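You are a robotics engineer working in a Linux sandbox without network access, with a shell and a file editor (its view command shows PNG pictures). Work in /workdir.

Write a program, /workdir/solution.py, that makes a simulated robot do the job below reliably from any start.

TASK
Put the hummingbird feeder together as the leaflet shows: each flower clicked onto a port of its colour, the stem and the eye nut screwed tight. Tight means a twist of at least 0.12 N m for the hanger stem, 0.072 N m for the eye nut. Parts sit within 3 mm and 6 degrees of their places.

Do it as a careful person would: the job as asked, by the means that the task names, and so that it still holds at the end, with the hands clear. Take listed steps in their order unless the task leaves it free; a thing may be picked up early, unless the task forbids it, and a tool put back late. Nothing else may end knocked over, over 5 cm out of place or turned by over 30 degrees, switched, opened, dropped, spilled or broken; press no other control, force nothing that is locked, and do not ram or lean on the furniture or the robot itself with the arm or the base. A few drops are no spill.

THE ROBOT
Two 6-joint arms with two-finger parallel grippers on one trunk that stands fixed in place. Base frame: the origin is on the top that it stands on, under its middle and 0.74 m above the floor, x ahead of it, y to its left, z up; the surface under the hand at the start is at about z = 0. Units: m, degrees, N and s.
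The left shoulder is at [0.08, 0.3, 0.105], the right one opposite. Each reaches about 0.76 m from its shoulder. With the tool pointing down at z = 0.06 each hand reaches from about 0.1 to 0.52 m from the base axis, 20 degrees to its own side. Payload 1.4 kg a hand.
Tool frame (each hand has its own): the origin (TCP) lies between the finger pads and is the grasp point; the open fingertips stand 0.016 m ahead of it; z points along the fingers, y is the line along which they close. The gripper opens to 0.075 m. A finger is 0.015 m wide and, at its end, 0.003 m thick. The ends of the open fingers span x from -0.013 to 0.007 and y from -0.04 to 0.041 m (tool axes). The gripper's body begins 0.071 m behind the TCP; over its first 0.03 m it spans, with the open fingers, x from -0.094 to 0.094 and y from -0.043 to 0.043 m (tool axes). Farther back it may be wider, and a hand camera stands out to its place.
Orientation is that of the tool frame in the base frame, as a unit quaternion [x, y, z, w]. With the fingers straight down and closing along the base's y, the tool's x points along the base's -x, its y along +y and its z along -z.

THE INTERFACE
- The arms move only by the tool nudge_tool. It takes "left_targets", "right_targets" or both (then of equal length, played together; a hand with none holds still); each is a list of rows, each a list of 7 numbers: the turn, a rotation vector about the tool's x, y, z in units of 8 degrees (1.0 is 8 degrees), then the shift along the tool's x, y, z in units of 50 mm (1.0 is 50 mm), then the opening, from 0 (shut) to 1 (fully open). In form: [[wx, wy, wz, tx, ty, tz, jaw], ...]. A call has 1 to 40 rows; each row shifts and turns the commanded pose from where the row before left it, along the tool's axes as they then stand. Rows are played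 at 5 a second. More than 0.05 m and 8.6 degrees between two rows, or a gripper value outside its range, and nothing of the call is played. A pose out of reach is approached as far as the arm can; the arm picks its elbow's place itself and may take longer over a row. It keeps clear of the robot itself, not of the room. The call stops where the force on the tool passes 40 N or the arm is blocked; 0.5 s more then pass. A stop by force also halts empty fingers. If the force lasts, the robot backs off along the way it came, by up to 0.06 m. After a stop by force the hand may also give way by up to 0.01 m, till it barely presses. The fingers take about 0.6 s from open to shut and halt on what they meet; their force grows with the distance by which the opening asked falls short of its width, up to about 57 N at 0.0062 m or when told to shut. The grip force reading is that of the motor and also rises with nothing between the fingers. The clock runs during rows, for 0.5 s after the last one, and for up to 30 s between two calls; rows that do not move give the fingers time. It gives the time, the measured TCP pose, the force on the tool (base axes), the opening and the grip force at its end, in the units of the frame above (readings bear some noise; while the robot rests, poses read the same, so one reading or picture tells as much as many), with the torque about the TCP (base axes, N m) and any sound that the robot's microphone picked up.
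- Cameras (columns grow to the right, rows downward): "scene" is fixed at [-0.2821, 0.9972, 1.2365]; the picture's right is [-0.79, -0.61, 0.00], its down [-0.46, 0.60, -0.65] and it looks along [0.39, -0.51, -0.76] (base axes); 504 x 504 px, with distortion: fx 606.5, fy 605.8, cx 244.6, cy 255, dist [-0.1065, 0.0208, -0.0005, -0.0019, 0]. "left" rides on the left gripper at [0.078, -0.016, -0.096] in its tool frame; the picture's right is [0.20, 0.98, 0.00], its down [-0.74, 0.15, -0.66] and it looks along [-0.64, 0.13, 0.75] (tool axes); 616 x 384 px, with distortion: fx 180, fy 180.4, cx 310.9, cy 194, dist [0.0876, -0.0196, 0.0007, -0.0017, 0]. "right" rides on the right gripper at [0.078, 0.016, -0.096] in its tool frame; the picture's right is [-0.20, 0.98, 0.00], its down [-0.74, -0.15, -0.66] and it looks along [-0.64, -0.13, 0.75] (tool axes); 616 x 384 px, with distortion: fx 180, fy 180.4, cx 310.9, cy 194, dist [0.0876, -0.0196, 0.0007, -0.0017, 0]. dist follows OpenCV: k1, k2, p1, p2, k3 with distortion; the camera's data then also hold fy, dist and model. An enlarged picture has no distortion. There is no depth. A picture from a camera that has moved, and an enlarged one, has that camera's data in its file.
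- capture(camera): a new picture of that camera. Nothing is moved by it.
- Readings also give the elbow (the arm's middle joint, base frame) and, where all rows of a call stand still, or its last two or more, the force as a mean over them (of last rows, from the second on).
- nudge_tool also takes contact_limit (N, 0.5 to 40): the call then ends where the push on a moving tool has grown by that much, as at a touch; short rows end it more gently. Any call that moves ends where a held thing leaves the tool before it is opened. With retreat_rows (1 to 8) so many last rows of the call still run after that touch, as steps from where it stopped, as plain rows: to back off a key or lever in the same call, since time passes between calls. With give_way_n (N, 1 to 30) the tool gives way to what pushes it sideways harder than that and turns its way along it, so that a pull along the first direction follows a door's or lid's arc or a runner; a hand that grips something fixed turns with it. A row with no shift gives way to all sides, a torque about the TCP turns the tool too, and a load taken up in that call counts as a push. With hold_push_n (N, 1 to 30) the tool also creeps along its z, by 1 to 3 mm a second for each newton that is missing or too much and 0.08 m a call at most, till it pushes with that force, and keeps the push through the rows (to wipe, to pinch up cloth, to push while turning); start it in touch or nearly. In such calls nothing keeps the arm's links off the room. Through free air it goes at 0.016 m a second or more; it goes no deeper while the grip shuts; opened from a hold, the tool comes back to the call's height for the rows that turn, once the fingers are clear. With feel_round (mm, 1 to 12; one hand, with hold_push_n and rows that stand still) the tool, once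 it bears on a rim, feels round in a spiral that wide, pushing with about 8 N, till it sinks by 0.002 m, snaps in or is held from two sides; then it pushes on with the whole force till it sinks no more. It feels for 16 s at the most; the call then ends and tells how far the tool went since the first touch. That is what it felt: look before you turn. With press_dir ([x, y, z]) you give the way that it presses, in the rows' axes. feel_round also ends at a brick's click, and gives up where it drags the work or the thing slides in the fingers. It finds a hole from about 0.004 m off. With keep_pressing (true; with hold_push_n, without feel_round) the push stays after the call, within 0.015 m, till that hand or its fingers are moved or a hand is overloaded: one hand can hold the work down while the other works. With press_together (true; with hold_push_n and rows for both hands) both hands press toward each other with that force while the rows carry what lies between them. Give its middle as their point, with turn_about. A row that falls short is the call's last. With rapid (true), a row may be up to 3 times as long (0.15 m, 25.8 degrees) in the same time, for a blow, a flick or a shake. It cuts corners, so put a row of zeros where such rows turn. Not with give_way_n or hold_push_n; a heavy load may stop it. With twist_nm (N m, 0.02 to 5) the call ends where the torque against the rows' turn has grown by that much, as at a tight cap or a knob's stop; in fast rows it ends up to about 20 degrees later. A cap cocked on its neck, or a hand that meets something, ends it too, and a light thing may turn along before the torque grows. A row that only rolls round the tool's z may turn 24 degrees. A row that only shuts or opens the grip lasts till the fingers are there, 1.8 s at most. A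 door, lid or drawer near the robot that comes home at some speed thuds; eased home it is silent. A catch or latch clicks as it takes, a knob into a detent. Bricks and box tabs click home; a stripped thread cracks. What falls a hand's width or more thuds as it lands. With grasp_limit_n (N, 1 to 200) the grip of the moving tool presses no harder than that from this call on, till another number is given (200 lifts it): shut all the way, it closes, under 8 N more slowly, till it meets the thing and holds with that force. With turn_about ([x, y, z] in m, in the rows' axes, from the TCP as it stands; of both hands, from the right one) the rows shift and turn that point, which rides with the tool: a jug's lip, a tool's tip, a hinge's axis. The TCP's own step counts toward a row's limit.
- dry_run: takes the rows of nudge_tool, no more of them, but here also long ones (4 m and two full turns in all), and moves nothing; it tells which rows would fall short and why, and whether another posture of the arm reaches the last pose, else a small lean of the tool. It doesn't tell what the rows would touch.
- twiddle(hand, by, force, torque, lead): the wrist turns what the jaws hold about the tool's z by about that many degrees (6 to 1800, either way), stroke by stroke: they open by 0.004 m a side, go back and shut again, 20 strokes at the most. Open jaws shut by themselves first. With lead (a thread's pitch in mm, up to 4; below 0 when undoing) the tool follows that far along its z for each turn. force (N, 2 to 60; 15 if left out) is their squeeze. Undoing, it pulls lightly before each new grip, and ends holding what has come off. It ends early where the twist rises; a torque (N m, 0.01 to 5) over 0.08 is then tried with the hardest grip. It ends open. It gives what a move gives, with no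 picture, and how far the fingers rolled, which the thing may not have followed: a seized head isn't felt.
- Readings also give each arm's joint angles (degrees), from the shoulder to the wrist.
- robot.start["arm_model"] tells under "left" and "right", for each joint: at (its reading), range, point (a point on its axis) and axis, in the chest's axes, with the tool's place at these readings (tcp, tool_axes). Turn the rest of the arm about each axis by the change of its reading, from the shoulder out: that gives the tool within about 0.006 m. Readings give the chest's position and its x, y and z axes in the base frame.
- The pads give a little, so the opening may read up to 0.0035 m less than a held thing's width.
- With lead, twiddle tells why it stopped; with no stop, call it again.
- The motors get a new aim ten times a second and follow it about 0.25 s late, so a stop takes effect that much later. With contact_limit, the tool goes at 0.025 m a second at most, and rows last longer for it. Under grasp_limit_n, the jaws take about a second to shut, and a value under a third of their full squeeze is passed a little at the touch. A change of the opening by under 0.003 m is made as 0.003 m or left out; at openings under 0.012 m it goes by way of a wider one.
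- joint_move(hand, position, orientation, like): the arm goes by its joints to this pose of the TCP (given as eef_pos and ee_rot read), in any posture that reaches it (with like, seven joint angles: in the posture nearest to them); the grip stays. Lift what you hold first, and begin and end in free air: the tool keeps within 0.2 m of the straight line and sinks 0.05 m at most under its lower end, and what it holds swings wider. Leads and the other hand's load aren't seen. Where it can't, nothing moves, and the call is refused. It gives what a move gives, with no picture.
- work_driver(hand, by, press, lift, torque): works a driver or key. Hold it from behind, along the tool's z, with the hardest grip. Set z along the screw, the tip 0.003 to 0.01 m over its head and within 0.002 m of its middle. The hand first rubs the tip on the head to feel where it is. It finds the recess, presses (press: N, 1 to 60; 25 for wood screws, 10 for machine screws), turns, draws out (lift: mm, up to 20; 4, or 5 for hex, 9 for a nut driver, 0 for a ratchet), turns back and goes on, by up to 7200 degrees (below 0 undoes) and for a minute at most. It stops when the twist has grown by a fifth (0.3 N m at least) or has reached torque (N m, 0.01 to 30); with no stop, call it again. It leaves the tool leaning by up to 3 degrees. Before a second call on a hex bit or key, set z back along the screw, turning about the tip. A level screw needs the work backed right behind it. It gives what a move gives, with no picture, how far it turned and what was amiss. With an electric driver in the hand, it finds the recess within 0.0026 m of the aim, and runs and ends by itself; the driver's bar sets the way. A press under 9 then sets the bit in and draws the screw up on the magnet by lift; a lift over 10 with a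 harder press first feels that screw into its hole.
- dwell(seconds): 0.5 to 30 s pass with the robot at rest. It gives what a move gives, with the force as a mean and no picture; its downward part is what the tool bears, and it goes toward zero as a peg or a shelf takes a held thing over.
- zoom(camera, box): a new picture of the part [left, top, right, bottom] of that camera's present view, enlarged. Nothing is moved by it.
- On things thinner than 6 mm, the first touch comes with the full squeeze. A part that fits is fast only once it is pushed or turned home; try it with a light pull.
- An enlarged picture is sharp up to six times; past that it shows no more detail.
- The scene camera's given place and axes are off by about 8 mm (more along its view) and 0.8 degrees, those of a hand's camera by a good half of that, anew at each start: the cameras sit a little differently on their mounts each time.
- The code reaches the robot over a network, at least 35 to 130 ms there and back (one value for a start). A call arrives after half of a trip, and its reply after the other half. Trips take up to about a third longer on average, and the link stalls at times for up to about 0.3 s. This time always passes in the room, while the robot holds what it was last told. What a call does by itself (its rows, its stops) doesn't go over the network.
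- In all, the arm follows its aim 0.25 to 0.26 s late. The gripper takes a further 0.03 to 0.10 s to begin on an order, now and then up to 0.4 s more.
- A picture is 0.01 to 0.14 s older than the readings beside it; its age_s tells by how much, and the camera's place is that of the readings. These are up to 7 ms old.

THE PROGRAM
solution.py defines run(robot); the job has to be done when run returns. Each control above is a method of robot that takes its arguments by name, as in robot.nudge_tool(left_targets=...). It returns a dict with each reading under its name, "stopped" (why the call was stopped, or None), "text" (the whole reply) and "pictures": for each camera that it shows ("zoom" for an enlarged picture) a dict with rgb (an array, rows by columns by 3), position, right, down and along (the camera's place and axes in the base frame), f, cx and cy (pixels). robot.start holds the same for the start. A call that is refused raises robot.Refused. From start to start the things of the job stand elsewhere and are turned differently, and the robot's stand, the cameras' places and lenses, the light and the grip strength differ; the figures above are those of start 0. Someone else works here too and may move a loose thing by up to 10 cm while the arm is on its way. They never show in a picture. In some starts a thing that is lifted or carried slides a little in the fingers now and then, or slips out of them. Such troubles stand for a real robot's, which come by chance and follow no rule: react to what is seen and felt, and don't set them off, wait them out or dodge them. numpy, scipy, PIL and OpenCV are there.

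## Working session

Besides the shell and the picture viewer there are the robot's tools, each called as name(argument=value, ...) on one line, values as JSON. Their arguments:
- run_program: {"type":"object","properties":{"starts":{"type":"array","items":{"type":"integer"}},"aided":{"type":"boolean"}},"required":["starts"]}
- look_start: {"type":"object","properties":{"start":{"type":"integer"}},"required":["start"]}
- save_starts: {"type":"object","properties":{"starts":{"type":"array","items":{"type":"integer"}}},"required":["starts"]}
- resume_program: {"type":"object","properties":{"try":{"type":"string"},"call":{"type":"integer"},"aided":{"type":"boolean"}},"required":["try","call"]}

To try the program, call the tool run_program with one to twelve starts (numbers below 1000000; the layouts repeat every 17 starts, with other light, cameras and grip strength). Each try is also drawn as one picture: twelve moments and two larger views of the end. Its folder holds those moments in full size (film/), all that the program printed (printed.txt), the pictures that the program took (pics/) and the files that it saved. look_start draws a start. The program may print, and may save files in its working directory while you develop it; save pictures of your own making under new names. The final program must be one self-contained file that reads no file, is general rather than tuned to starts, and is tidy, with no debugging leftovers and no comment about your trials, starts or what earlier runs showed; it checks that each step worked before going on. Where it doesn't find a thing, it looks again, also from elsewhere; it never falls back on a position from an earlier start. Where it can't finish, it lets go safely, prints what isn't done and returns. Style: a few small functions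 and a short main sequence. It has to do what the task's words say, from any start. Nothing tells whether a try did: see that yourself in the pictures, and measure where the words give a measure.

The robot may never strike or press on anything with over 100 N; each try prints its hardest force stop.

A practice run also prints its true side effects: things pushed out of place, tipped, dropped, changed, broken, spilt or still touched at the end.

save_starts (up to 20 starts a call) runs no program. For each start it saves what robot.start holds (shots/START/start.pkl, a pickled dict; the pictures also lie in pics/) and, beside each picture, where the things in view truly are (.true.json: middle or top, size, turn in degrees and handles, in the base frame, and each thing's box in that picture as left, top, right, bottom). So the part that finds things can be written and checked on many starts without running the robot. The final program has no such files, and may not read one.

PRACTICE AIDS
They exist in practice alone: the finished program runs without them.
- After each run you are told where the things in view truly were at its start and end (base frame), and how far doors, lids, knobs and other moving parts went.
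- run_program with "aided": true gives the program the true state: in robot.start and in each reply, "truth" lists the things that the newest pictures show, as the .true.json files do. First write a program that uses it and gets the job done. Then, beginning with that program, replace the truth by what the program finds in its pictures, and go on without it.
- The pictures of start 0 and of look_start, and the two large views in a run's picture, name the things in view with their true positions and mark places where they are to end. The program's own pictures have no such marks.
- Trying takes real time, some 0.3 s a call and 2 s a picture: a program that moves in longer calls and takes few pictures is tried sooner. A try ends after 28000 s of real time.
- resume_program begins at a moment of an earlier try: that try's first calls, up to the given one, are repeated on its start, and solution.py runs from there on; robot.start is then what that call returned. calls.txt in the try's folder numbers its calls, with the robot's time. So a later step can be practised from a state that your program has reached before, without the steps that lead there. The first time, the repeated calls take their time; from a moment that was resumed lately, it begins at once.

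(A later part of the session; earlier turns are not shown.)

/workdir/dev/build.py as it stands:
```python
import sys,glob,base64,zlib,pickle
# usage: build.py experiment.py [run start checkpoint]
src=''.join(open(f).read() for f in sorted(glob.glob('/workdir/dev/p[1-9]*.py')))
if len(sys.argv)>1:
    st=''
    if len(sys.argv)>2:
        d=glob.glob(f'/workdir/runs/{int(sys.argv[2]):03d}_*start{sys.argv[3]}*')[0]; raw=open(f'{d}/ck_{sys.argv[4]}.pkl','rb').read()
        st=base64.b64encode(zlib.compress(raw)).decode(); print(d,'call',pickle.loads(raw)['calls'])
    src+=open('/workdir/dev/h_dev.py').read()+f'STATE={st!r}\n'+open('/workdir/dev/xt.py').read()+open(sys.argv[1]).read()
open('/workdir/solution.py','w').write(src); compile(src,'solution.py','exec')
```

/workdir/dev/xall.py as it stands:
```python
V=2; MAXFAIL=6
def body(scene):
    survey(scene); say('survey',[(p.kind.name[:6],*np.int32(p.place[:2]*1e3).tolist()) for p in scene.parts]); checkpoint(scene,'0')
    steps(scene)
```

View /tmp/a.png

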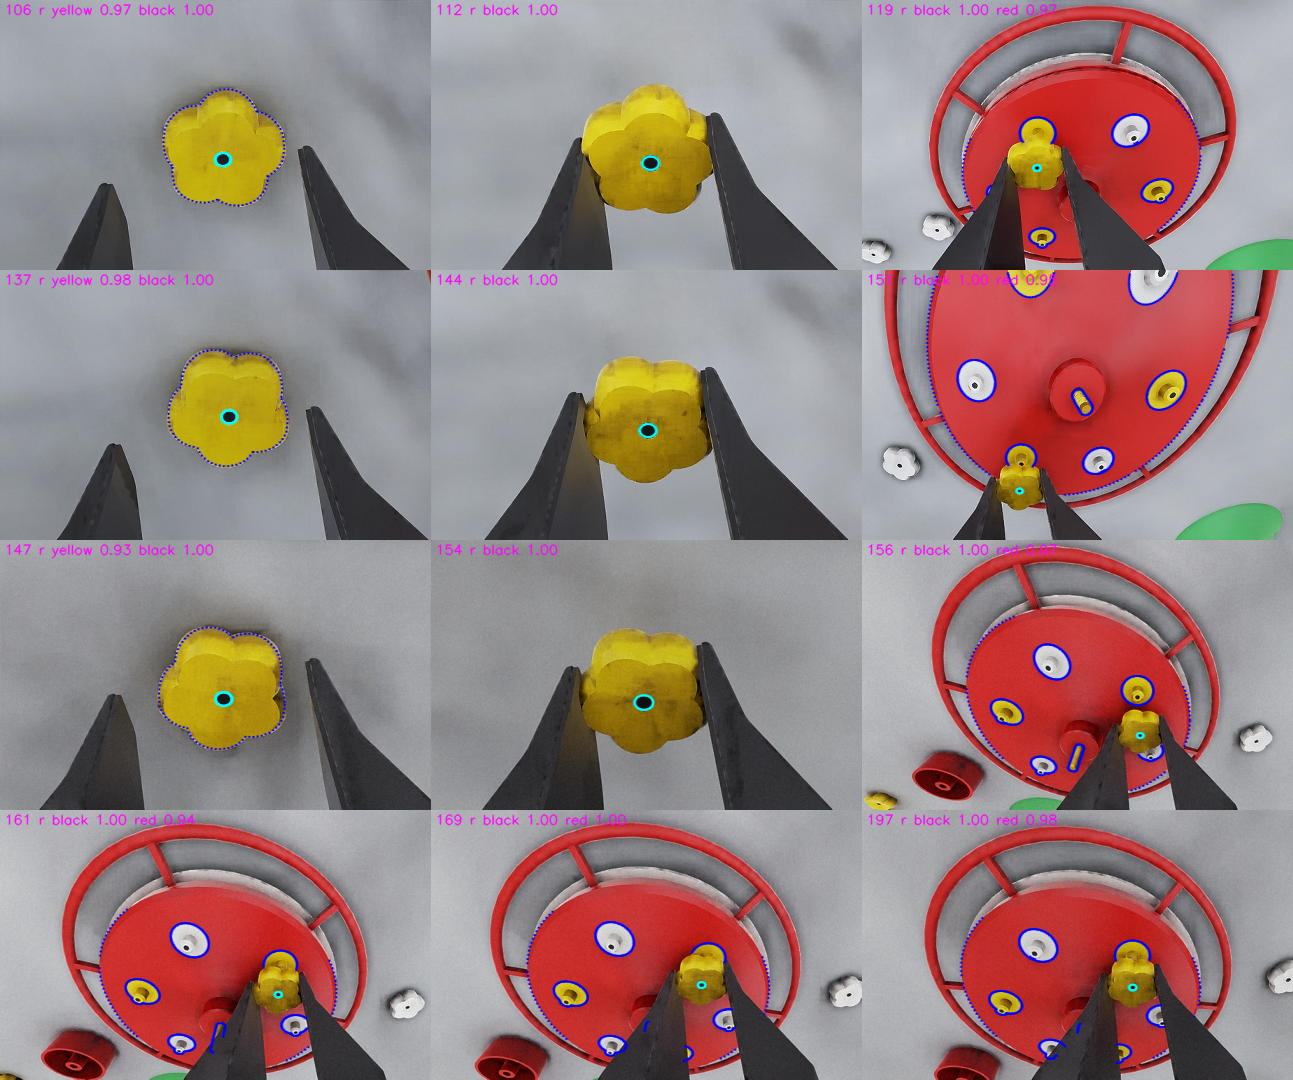

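```bash
cd /workdir/dev; wc -l p*.py h_dev.py xt.py xall.py build.py; cat p1_kin.py p2_shapes.py
```

```text
  151 p1_kin.py
   82 p2_shapes.py
  222 p3_vision.py
   76 p3b_cal.py
  246 p4_motion.py
  142 p5_scene.py
  197 p6_pick.py
  211 p7_mount.py
   50 p8_main.py
   72 h_dev.py
   31 xt.py
    4 xall.py
   10 build.py
 1494 total
import contextlib
import itertools
from typing import NamedTuple

import cv2
import numpy as np
from scipy.linalg import block_diag
from scipy.ndimage import gaussian_filter1d, map_coordinates
from scipy.optimize import least_squares, nnls
from scipy.spatial.transform import Rotation

# ------------------------------------------------------------------ geometry

MM = 1e-3
DEG = np.pi / 180
UP = np.array([0.0, 0.0, 1.0])


def rot(axis, angle):
    """Rotation about axis 0, 1 or 2 (x, y, z); a stack of them for an array of angles."""
    c, s = np.cos(angle), np.sin(angle)
    i, j = (axis + 1) % 3, (axis + 2) % 3
    R = np.zeros(np.shape(angle) + (3, 3))
    R[..., axis, axis] = 1
    R[..., i, i], R[..., i, j], R[..., j, i], R[..., j, j] = c, -s, s, c
    return R


def turn(vector):
    return Rotation.from_rotvec(vector).as_matrix()


def turn_vector(R):
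    return Rotation.from_matrix(R).as_rotvec()


def unit(v):
    return np.asarray(v, float) / np.linalg.norm(v, axis=-1, keepdims=True)


def pose(p=(0, 0, 0), R=np.eye(3)):
    T = np.zeros(np.shape(R)[:-2] + (4, 4))
    T[..., :3, :3], T[..., :3, 3], T[..., 3, 3] = R, p, 1
    return T


inv = np.linalg.inv


def apply(T, points):
    return np.asarray(points) @ np.swapaxes(T[..., :3, :3], -1, -2) + (T[:3, 3] if T.ndim == 2 else T[:, None, :3, 3])


def nudged(T, x):
    """T shifted by x[:3] and turned about its own origin by x[3:], both in the outer frame."""
    return pose(T[:3, 3] + x[:3], turn(x[3:]) @ T[:3, :3])


def pose_error(T, reference):
    """The shift and turn that nudge the reference to T."""
    return np.concatenate([T[..., :3, 3] - reference[..., :3, 3],
                           turn_vector(T[..., :3, :3] @ np.swapaxes(reference[..., :3, :3], -1, -2))], -1)


def lifted(T, height):
    return pose(UP * height) @ T


def swung(T, centre, angle, axis=UP):
    """T turned about the line through centre."""
    return pose(centre, turn(axis * angle)) @ pose(-np.asarray(centre)) @ T


def heading(v):
    return np.arctan2(v[1], v[0])


def wrapped(angle, period=2 * np.pi):
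    return (angle + period / 2) % period - period / 2


def first(entry):
    return entry[0]


def slant(a, b=UP):
    return np.arccos(np.clip(np.dot(a, b), -1, 1))


# ---------------------------------------------------------------- kinematics
# Joints are in radians from the posture with the upper arm upright and the tool pointing down.

SIDE = {"left": 1.0, "right": -1.0}
TOOL_DOWN = np.diag([-1.0, 1.0, -1.0])
WRIST_TO_TCP = np.array([0.044, 0.0, 0.1663])
JOINT_LOW = np.array([-140, -84, -85, -175, -84, -114]) * DEG
JOINT_HIGH = np.array([140, 114, 82, -3.5, 84, 114]) * DEG


def arm_base(hand):
    return np.array([0.06, 0.3 * SIDE[hand], 0.0])


def skeleton(hand, q):
    """Shoulder, elbow, forearm end and wrist centre, and the tool pose, for one posture or a stack."""
    q = np.asarray(q).T
    swing = rot(2, q[0])
    hand_axes = swing @ rot(1, q[1] + q[2] + q[3])
    shoulder = arm_base(hand) + swing @ [0.02, 0, 0.105]
    elbow = shoulder + swing @ rot(1, q[1]) @ [0, 0, 0.264]
    knuckle = elbow + swing @ rot(1, q[1] + q[2]) @ [0.245, 0, 0.06]
    wrist = knuckle + hand_axes @ [0, 0, -0.074]
    R = hand_axes @ rot(0, q[4]) @ rot(2, q[5]) @ TOOL_DOWN
    return shoulder, elbow, knuckle, wrist, pose(wrist + R @ WRIST_TO_TCP, R)


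def forward(hand, q):
    return skeleton(hand, q)[-1]


def inverse(hand, T, stretch=0.97):
    """Joints for a tool pose; NaN where it lies beyond the arm's length."""
    wrist = T[:3, 3] - T[:3, :3] @ WRIST_TO_TCP - arm_base(hand)
    swing = heading(wrist)
    M = rot(2, -swing) @ T[:3, :3] @ TOOL_DOWN
    pitch, side, roll = np.arctan2(M[0, 2], M[2, 2]), -np.arcsin(np.clip(M[1, 2], -1, 1)), np.arctan2(M[1, 0], M[1, 1])
    x = np.hypot(wrist[0], wrist[1]) - 0.02 + 0.074 * np.sin(pitch)
    z = wrist[2] - 0.105 + 0.074 * np.cos(pitch)
    upper, fore = 0.264, np.hypot(0.245, 0.06)
    c = (x * x + z * z - upper ** 2 - fore ** 2) / (2 * upper * fore)
    if abs(c) > stretch:
        return np.full(6, np.nan)
    bend = np.arccos(c)
    shoulder = np.arctan2(x, z) - np.arctan2(fore * np.sin(bend), upper + fore * c)
    elbow = bend - np.arctan2(0.245, 0.06)
    return np.array([swing, shoulder, elbow, pitch - shoulder - elbow, side, roll])


def joint_margin(q):
    """Degrees left to the nearest joint limit over all postures q; negative when out of reach."""
    q = np.asarray(q)
    return -90.0 if np.isnan(q).any() else min((q - JOINT_LOW).min(), (JOINT_HIGH - q).min()) / DEG


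def tool_axes(yaw, lean):
    """Tool that points down and, by lean, toward the heading yaw; the camera is then behind and below."""
    return rot(2, yaw) @ rot(1, -lean) @ TOOL_DOWN


def bearing(hand, point):
    return heading(np.asarray(point)[:2] - arm_base(hand)[:2])


# --------------------------------------------------------------------- parts
# Sizes are written in mm. A part's frame lies on the table under it, with z up.


def around(radius, n):
    return radius * rot(2, np.arange(n) * 2 * np.pi / n)[:, :2, 0]


def circle(radius, z, at=(0, 0), n=48):
    return np.c_[around(radius, n) + at, np.full(n, z)] * MM


def lathe(*profile, at=(0, 0), n=48):
    """A convex piece, turned from (radius, z) pairs."""
    return np.vstack([circle(radius, z, at, n) for radius, z in profile])


def hoop(section, n):
    """The convex pieces of a ring with the given (radius, z) section."""
    cuts = np.stack([circle(radius, z, n=n) for radius, z in section], 1)
    return [np.vstack(pair) for pair in zip(cuts, np.roll(cuts, 1, 0))]


def moved(T, pieces):
    return [apply(T, piece) for piece in pieces]


def pieces_of(shape):
    return [piece for _, pieces in shape for piece in pieces]


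class Kind(NamedTuple):
    name: str
    shape: list  # (colour, convex pieces), the lowest first, whose outline shows against what lies behind
    body: list  # (radius, bottom, top) of the cylinders that enclose it
    patch: tuple  # colour, height, inner and outer radius of its patch from above, and its least contrast
    period: float = 0  # degrees after which it looks the same again; 0 for a round thing


def flower_shape(colour, profile):
    return [(colour, [lathe(*profile, at=at, n=24) for at in around(7.3, 5)]), ("black", [circle(1.85, 11)])]


def hand_shape(width):
    """The fingers and their carriage in the tool's frame."""
    cuts = [[(x, y, z) for x in xs for y in (-0.5, thick)] for z, xs, thick in ((16.5, (-5, 7.5), 3.5), (-24, (-18, 8), 12), (-62, (-85, 9), 28))]
    cuts = np.array(cuts) * MM + (0, width / 2, 0)
    carriage = np.array(list(itertools.product((-95, 10), (-45, 45), (-62, -90)))) * MM
    return [np.vstack(cuts[k:k + 2]) * (1, side, 1) for k in (0, 1) for side in (1, -1)] + [carriage]


PETAL = [(4, 0), (6.7, 2.5), (7.6, 5.5), (7.6, 8.5), (7.3, 11)]
PORTS = [(colour, at) for colour, at in zip(["yellow", "white"] * 3, around(53, 6))]
SPOKE = np.vstack([circle(2, r, at=(0, 4), n=8)[:, [2, 0, 1]] for r in (79, 101)])
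EYE = moved(pose(UP * 28 * MM, rot(0, 90 * DEG)), hoop(around(2, 12) + (11, 0), 12))
NUT_PIECES = [lathe((11.9, 0), (13, 1.1), (13, 12.2), (4, 18.3))] + EYE
NUT_LYING = pose([-14 * MM, 0, 13 * MM], rot(1, 90 * DEG) @ rot(2, 90 * DEG))

BASIN = Kind("basin", [("white", [lathe((83, 27), (83, 30.3), n=96), lathe((74.4, 30), (74.4, 42.5), n=96)]),
                       ("yellow", [lathe((2.8, 43), (2.8, 84))])],
             [(83, 0, 43), (3, 0, 84)], ("white", 35, 0, 78, 4))
RING = Kind("perch ring", [("red", hoop(around(2.9, 12) + (101, 3), 36) + hoop([(76, 0), (76, 10.8), (79.5, 0), (79.5, 10.8)], 36)
                            + [SPOKE @ rot(2, k * 60 * DEG) for k in range(6)])],
            [(104, 0, 11)], ("red", 5, 72, 106, 20), 60)
COVER = Kind("cover", [("red", [lathe((77, 0), (79, 2.5), (76, 6), n=96), lathe((13, 6), (13, 22))])]
             + [(colour, [circle(10.2, 6, at), lathe((3.5, 6), (3.5, 14), at=at)]) for colour, at in PORTS],
             [(79, 0, 14), (13, 0, 22)], ("red", 5, 0, 77, 50), 120)
YELLOW = Kind("yellow flower", flower_shape("yellow", PETAL), [(14, 0, 11)], ("yellow", 7, 0, 12, 50), 72)
WHITE = Kind("white flower", flower_shape("white", PETAL[2:]), [(14, 0, 11)], ("white", 9, 0, 11, 8), 72)  # its foot lies in shade
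SEAL = Kind("sealing ring", [("black", [lathe((11.55, 0), (12, 0.45), (12, 7.55), (11.55, 8))])], [(12, 0, 8)], ("black", 4, 0, 10, 50))
STEM = Kind("hanger stem", [("yellow", [lathe((11.9, 0), (13, 1.1), (13, 12.5), (4, 18.3)), lathe((3.9, 18), (3.9, 66)),
                                        lathe((4, 64), (11, 67.6), (11, 70)), lathe((2.8, 70), (2.8, 121))])],
            [(13, 0, 18), (4, 0, 121), (11, 64, 70)], ("yellow", 7, 0, 11, 35))
GUARD = Kind("rain guard", [("green", [lathe((60, 0), (60, 1), (12, 19), n=96), lathe((12, 19), (12, 28))])],
             [(60, 0, 8), (40, 0, 16), (12, 0, 28)], ("green", 3, 0, 58, 30))
MOAT = Kind("ant moat", [("red", [lathe((26, 0), (28, 1.5), (28, 26))])], [(28, 0, 27)], ("red", 13, 0, 25, 35))
NUT = Kind("eye nut", [("yellow", moved(NUT_LYING, NUT_PIECES))], [(22, 0, 26)], ("yellow", 13, 0, 18, 25), 360)
FLOWERS = [YELLOW, WHITE]
LARGE = [COVER, BASIN, RING, GUARD, MOAT]
KIT = LARGE + [STEM] + [YELLOW] * 3 + [NUT, SEAL] + [WHITE] * 3
```

```bash
cd /workdir/dev; cat p3_vision.py p3b_cal.py
```

```text
# -------------------------------------------------------------------- vision

# How far a part may be from where it is expected: shift and turn along its x, y and z.
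ROUGHLY = (0.02, 0.02, 0.015, 0.06, 0.06, 0.5)
ON_TABLE = (0.02, 0.02, 0.003, 0.015, 0.015, 0.5)
SHADES = {"red": lambda r, g, b: r - g, "green": lambda r, g, b: g - r, "yellow": lambda r, g, b: np.minimum(r, g) - b,
          "white": lambda r, g, b: np.minimum(r, g), "black": lambda r, g, b: -np.maximum(np.maximum(r, g), b)}


class Picture:
    """An undistorted picture with the pose of its camera, and the arm and posture it was taken from."""

    def __init__(self, data, camera, hand=None, q=None):
        self.rgb, self.camera, self.hand, self.q = data["rgb"], camera, hand, q
        self.f, self.centre = data["f"], np.array([data["cx"], data["cy"]])
        self.size = np.array(self.rgb.shape[1::-1])
        self.dark = self.shade("black") > -65
        self.screen = np.zeros(self.dark.shape, np.uint8)  # where the hand, or what it holds, hides the view

    def shade(self, colour):
        """How much of a colour each pixel has."""
        return SHADES[colour](*np.float32(cv2.split(self.rgb)))

    def hide(self, pieces, T):
        self.screen = self.screen | silhouette(self, pieces, T)[2]

    def pixels(self, points):
        P = apply(inv(self.camera), points)
        return P[..., :2] / np.maximum(P[..., 2:], 0.01) * self.f + self.centre

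    def ray(self, pixel):
        return unit(self.camera[:3, :3] @ np.r_[(pixel - self.centre) / self.f, 1])

    def inside(self, pixels, border=3):
        return ((pixels > border) & (pixels < self.size - 1 - border)).all(-1)


def sample(image, pixels, order=1):
    return map_coordinates(image, [pixels[..., 1], pixels[..., 0]], order=order, mode="nearest")


def silhouette(picture, pieces, T):
    """The pieces' corners in space, the two ends of each side of their outlines, and the mask that they cover."""
    points = apply(T, np.vstack(pieces))
    pixels = picture.pixels(points).astype(np.float32)
    mask, sides, first = np.zeros(picture.dark.shape, np.uint8), [], 0
    for piece in pieces:
        hull = first + cv2.convexHull(pixels[first:first + len(piece)], returnPoints=False)[:, 0]
        cv2.fillConvexPoly(mask, np.int32(pixels[hull] * 16), 1, shift=4)
        sides.append([hull, np.r_[hull[1:], hull[0]]])
        first += len(piece)
    return points, np.hstack(sides), mask


def outline(picture, pieces, T, screen):
    """Points along the part of the pieces' outline that is in view, its outward normals, and the screen with the pieces added."""
    points, (a, b), mask = silhouette(picture, pieces, T)
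    side = picture.pixels(points[b]) - picture.pixels(points[a])
    length = np.linalg.norm(side, axis=1) + 1e-9
    run = np.cumsum(length)
    along = np.arange(0.5, run[-1], np.clip(run[-1] / 150, 1.5, 6))
    k = np.searchsorted(run, along)
    points = points[b[k]] + (points[a[k]] - points[b[k]]) * ((run[k] - along) / length[k])[:, None]
    normals = side[k, ::-1] * (1, -1) / length[k, None]
    beside = picture.pixels(points) + 2 * normals
    keep = picture.inside(beside) & (sample(mask | screen, beside, 0) == 0)
    return points[keep], normals[keep], mask | screen


def edge_offsets(picture, colour, pixels, normals, reach):
    """How far along each normal the colour ends, and whether it clearly does; NaN where a finger is in the way."""
    steps = np.arange(-reach - 2, reach + 2.1, 0.5)
    profile = sample(picture.shade(colour), pixels[:, None] + normals[:, None] * steps[:, None])
    fall = -2 * gaussian_filter1d(profile, 2, axis=1, order=1)
    k = 2 + np.argmax((fall * np.exp(-0.5 * (steps / reach) ** 2))[:, 2:-2], axis=1)
    before, peak, after = (fall[np.arange(len(k)), k + d] for d in (-1, 0, 1))
    offsets = steps[k] + 0.25 * np.clip((before - after) / np.minimum(before - 2 * peak + after, -1e-6), -2, 2)
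    if colour != "black":
        hidden = sample(picture.dark, pixels + normals * (offsets[:, None] + 3), 0) | sample(picture.dark, pixels - normals, 0)
        offsets[hidden] = np.nan
    return offsets, peak > 4


def fit(picture, shape, guess, spread, doubt=0.008):
    """Pull a shape onto its edges in the picture, from a guess that is off by up to doubt.
    Gives the pose, its covariance and the share of the outline that lies on an edge."""
    T, axes = guess, block_diag(guess[:3, :3], guess[:3, :3], 1)
    prior = axes * np.r_[spread, 0.3] ** -2 @ axes.T
    reach = np.clip(doubt * picture.f / np.linalg.norm(T[:3, 3] - picture.camera[:3, 3]), 3, 40)
    for reach in np.geomspace(reach, 2.5, 6):
        slopes, offsets, clear, screen = [], [], [], picture.screen
        for colour, pieces in reversed(shape):
            points, normals, screen = outline(picture, pieces, T, screen)
            if not colour:
                continue
            offset, strong = edge_offsets(picture, colour, picture.pixels(points), normals, reach)
            P = apply(inv(picture.camera), points)
            push = np.c_[normals, -(normals * P[:, :2]).sum(1) / P[:, 2]] * picture.f / P[:, 2:] @ picture.camera[:3, :3].T
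            slopes.append(np.c_[push, np.cross(points - T[:3, 3], push), np.ones(len(P))])
            offsets.append(offset)
            clear.append(strong)
        slopes, offsets, clear = np.vstack(slopes), np.hstack(offsets), np.hstack(clear)
        shown = ~np.isnan(offsets)
        J, y = slopes[shown & clear], offsets[shown & clear]
        drift, step = np.r_[pose_error(T, guess), 0], np.zeros(7)
        for scale in np.geomspace(reach, reach / 4, 4):
            weight = 1 / (1 + ((y - J @ step) / scale) ** 2) / (scale ** 2 * max(0.5, len(y) / 150))
            information = J.T * weight @ J + prior
            step = np.linalg.solve(information, J.T * weight @ y - prior @ drift)
        T = nudged(T, step[:6])
    return T, inv(information)[:6, :6], (abs(y - J @ step) < 0.6 + picture.f / 600).sum() / max(shown.sum(), 15)


def best_turn(picture, kind, guess):
    """The turn about z and the small shift that put most of a part's colours where the picture has them."""
    shifts = np.mgrid[-2:3, -2:3, :1].reshape(3, -1).T * (3.5 if kind.period == 360 else 2) * MM
    turns = rot(2, np.arange(-kind.period / 2, kind.period / 2, min(kind.period / 12, 10)) * DEG)
    poses = guess @ pose(shifts, turns[:, None].repeat(len(shifts), 1)).reshape(-1, 4, 4)
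    score = 0
    for colour, pieces in (entry for entry in kind.shape if entry[0]):
        marks = np.vstack([0.3 * p.mean(0) + 0.7 * p[::1 + sum(map(len, pieces)) // 60] for p in pieces])
        score = score + sample(picture.shade(colour), picture.pixels(apply(poses, marks)), 0).mean(1)
    return poses[np.argmax(score)]


def match(picture, kind, guess, spread, doubt=0.008):
    """Fit a part whose turn about z is not known."""
    if 0 < kind.period < 360:
        guess = fit(picture, kind.shape[:1], guess, spread, doubt)[0]
    if kind.period:
        guess, doubt = best_turn(picture, kind, guess), 0.004
    return fit(picture, kind.shape, guess, spread, doubt)


def centre_on_dot(picture, guess, doubt):
    """Shift a flower in its own plane to where its black middle shows; its outline is easily lost in shadows."""
    poses = guess @ np.array([pose((x, y, 0)) for x, y in itertools.product(np.arange(-doubt, doubt, 0.0006), repeat=2)])
    middle, ring = (sample(picture.shade("black"), picture.pixels(apply(poses, circle(radius, 11, n=8)))) for radius in (0.8, 3.5))
    contrast = middle.min(1) - ring.max(1)
    T, covariance, score = fit(picture, YELLOW.shape[1:], poses[contrast.argmax()], (0.001, 0.001, 1e-5, 1e-4, 1e-4, 1e-4), 0.001)
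    return T, covariance, score * (contrast.max() > 20)


def patch_votes(picture, kind, grid, cell):
    """For each cell of a grid on the table, how clearly a patch like the part stands out there from plain surroundings."""
    colour, height, inner, outer, least = kind.patch
    points = grid + UP * height * MM
    pixels = picture.pixels(points).astype(np.float32)
    valid = picture.inside(pixels) & (unit(picture.camera[:3, 3] - points)[..., 2] > 0.4)
    robot = cv2.remap(np.uint8(picture.dark), pixels, None, cv2.INTER_NEAREST)
    if colour == "black":
        robot = cv2.morphologyEx(robot, cv2.MORPH_OPEN, np.ones((11, 11)))
    shade, valid = cv2.remap(picture.shade(colour), pixels, None, cv2.INTER_LINEAR), np.float32(valid & (robot == 0))
    n = int((outer + 20) * MM / cell)
    radius = np.hypot(*np.mgrid[-n:n + 1, -n:n + 1]) * cell / MM

    def means(zone, *images):
        share, *sums = (cv2.filter2D(valid * image, -1, np.float32(zone / zone.sum())) for image in (1, *images))
        return [np.where(share > 0.5, total / np.maximum(share, 0.1), np.nan) for total in sums]

    around_it, square = means((radius > outer + 7) & (radius < outer + 20), shade, shade ** 2)
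    contrast = means((radius >= inner) & (radius <= outer), shade)[0] - around_it
    return np.nan_to_num(contrast / (abs(contrast) + least + 2 * np.sqrt(abs(square - around_it ** 2))) - 0.15)


def patches(pictures, kind, centre, reach, most):
    """The places within reach of centre where the pictures best agree on a patch like the part."""
    outer = kind.patch[3] * MM
    cell = max(0.003, outer / 14)
    margin = int((outer + 0.02) / cell)
    x, y = (np.arange(-n, n + 1) * cell for n in np.int32(np.full(2, reach) / cell) + margin)
    grid = np.dstack(np.meshgrid(centre[0] + x, centre[1] + y, 0))
    inner = np.s_[margin:-margin, margin:-margin]
    votes, grid, found = sum(patch_votes(picture, kind, grid, cell) for picture in pictures)[inner], grid[inner], []
    while len(found) < most and votes.max() > 0:
        found.append(grid[np.unravel_index(votes.argmax(), votes.shape)])
        votes[np.linalg.norm(grid - found[-1], axis=-1) < outer + 0.015] = 0
    return found


def stands_alone(picture, kind, T):
    """Whether what was fitted has the part's hue and lies on a plain surface."""
    mask = silhouette(picture, kind.shape[0][1], T)[2]
    width = max(2, int(0.004 * picture.f / np.linalg.norm(T[:3, 3] - picture.camera[:3, 3])))
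    near, far = (cv2.dilate(mask, np.ones((3, 3)), iterations=k * width) for k in (1, 3))
    band = picture.rgb[(far > near) & ~picture.dark]
    if len(band) < 10 or not mask.any():
        return False
    plain = np.ptp(band, axis=1) < 0.25 * band.max(1)
    if plain.mean() < 0.5:
        return False
    r, g, b = np.median(picture.rgb[(mask > 0) & (~picture.dark | (kind is SEAL))], axis=0) / np.median(band[plain], axis=0)
    return {"yellow": 0.86 < g / r < 1.05 if kind is YELLOW else 0.65 < g / r < 0.89, "red": g < 0.6 * r, "green": g > 1.3 * r,
            "white": min(r, g, b) > 0.85, "black": max(r, g, b) < 0.5}[kind.patch[0]]


def detect(picture, kind, centre, reach, most, spread=ON_TABLE):
    """Pose, covariance and score of each likely part of a kind within reach of centre."""
    fits = [match(picture, kind, pose(place), spread) for place in patches([picture], kind, centre, reach, most)]
    return [(T, covariance, score) for T, covariance, score in fits
            if score > 0.55 and abs(T[2, 3]) < 3 * spread[2] and stands_alone(picture, kind, T)]


LEAFLET_SLOPE = np.arctan2(0.143, 0.265)
LEAFLET_PRINT = {"red": [(150, 58), (150, 128), (50, 120), (-52, 35), (-52, 120), (-150, 120), (-52, 232), (-150, 218), (48, 27)],
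                 "green": [(150, 24), (-50, 65), (-148, 155), (-138, 52), (-165, 52)]}


def find_leaflet(pictures):
    """The pose of the middle of the leaflet's front edge, from the red and green of its drawings."""
    tries = np.mgrid[0.34:0.7:0.015, -0.5:0.7:0.012, -0.35:0.36:0.07].reshape(3, -1).T
    for finer in (0.3, 0.1, 0):
        poses, score = pose(tries * (1, 1, 0), rot(2, tries[:, 2])), 0
        for colour, marks in LEAFLET_PRINT.items():
            points = apply(poses, np.insert(marks, 0, 0, axis=1) * MM @ rot(1, LEAFLET_SLOPE).T)
            for picture in pictures:
                pixels = picture.pixels(points)
                score = score + (np.clip(sample(picture.shade(colour), pixels, 0), 0, 50) * picture.inside(pixels)).sum(1)
        tries = tries[np.argmax(score)] + np.mgrid[-5:6, -5:6, -5:6].reshape(3, -1).T * finer * np.array([0.015, 0.012, 0.07])
    return poses[np.argmax(score)]


# --------------------------------------------------------------- calibration
# Per arm: six joint offsets, then the shift and turn of its base, then those of its camera.

USUAL_ERRORS = np.r_[np.zeros(10), -0.9 * DEG, np.zeros(7)]
ERROR_SPREAD = np.r_[np.array([0.5, 0.5, 0.8, 2.5, 1.2, 2]) * DEG, np.array([10, 3, 3]) * MM, np.array([0.2, 0.25, 0.05]) * DEG,
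                     np.full(3, 5 * MM), np.full(3, 0.35 * DEG)]
FINGERTIPS = np.array([[6.1, -39, 13.7], [6.1, 39, 13.7]]) * MM


def true_stand(hand, errors):
    return nudged(pose(arm_base(hand)), errors[6:12]) @ pose(-arm_base(hand))


def true_tool(hand, errors, q):
    return true_stand(hand, errors) @ forward(hand, q + errors[:6])


def camera_mount(hand, errors):
    right, along = unit([0.2025 * SIDE[hand], 0.9793, 0]), unit([-0.6423, 0.1324 * SIDE[hand], 0.755])
    axes = Rotation.from_matrix(np.c_[right, np.cross(along, right), along]).as_matrix()
    return nudged(pose([0.078, -0.0162 * SIDE[hand], -0.0965], axes), errors[12:])


class Sighting(NamedTuple):
    hand: str
    q: np.ndarray
    seen: np.ndarray  # the part's pose in the camera's frame
    weight: np.ndarray  # turns its errors of place and tilt into standard deviations


def sighting(picture, T, covariance):
    floor = np.diag(np.r_[[1 * MM] * 3, [0.3 * DEG] * 2] ** 2)
    return Sighting(picture.hand, picture.q, inv(picture.camera) @ T, inv(np.linalg.cholesky(covariance[:5, :5] + floor)))


def calibrate(groups, tips):
    """The arms' errors that make all sightings of each part (a group) agree on one upright pose on the table."""
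    index = np.repeat(np.arange(len(groups)), [len(group) for group in groups])
    hands, q, seen, weight = map(np.array, zip(*itertools.chain(*groups)))

    def unpack(x):
        return dict(zip(SIDE, USUAL_ERRORS + ERROR_SPREAD * x.reshape(2, -1)))

    def poses(errors):
        T = np.zeros_like(seen)
        for hand, e in errors.items():
            T[hands == hand] = true_tool(hand, e, q[hands == hand]) @ camera_mount(hand, e) @ seen[hands == hand]
        return T

    def misfit(x):
        errors = unpack(x[:36])
        T = poses(errors)
        off = np.c_[T[:, :2, 3] - x[36:].reshape(-1, 2)[index] / 100, T[:, 2, 3], -T[:, 1, 2], T[:, 0, 2]]
        off = (weight @ off[..., None])[..., 0]
        size = (off ** 2).sum(1, keepdims=True) / 10 + 1e-9
        tip_off = [(unit(apply(inv(camera_mount(hand, errors[hand])), FINGERTIPS)) - rays).ravel() / 0.001 for hand, rays in tips.items()]
        return np.hstack([(off * np.sqrt(np.log1p(size) / size)).ravel(), *tip_off, x[:36]])

    T = poses(unpack(np.zeros(36)))
    x = np.r_[np.zeros(36), np.ravel([np.median(T[index == k, :2, 3], axis=0) * 100 for k in range(len(groups))])]
    x = least_squares(misfit, x, max_nfev=40, ftol=1e-4).x
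    return unpack(x[:36]), x[36:].reshape(-1, 2) / 100


def fingertip_rays(pictures):
    """The directions of the open fingers' two tips, from pictures of them before different backgrounds."""
    picture, rays = pictures[0], []
    dark = np.max([-p.shade("black") for p in pictures], axis=0) < 110
    dark = cv2.morphologyEx(np.uint8(dark), cv2.MORPH_OPEN, np.ones((3, 3)))
    rows, columns = np.nonzero(dark)
    for half in (columns < picture.centre[0], columns > picture.centre[0]):
        end = np.argsort(rows[half], kind="stable")[:int(picture.f ** 2 / 4000)]
        rays.append(np.r_[(np.array([columns[half][end].mean(), rows[half][end].mean()]) - picture.centre) / picture.f, 1])
    return unit(rays)
```

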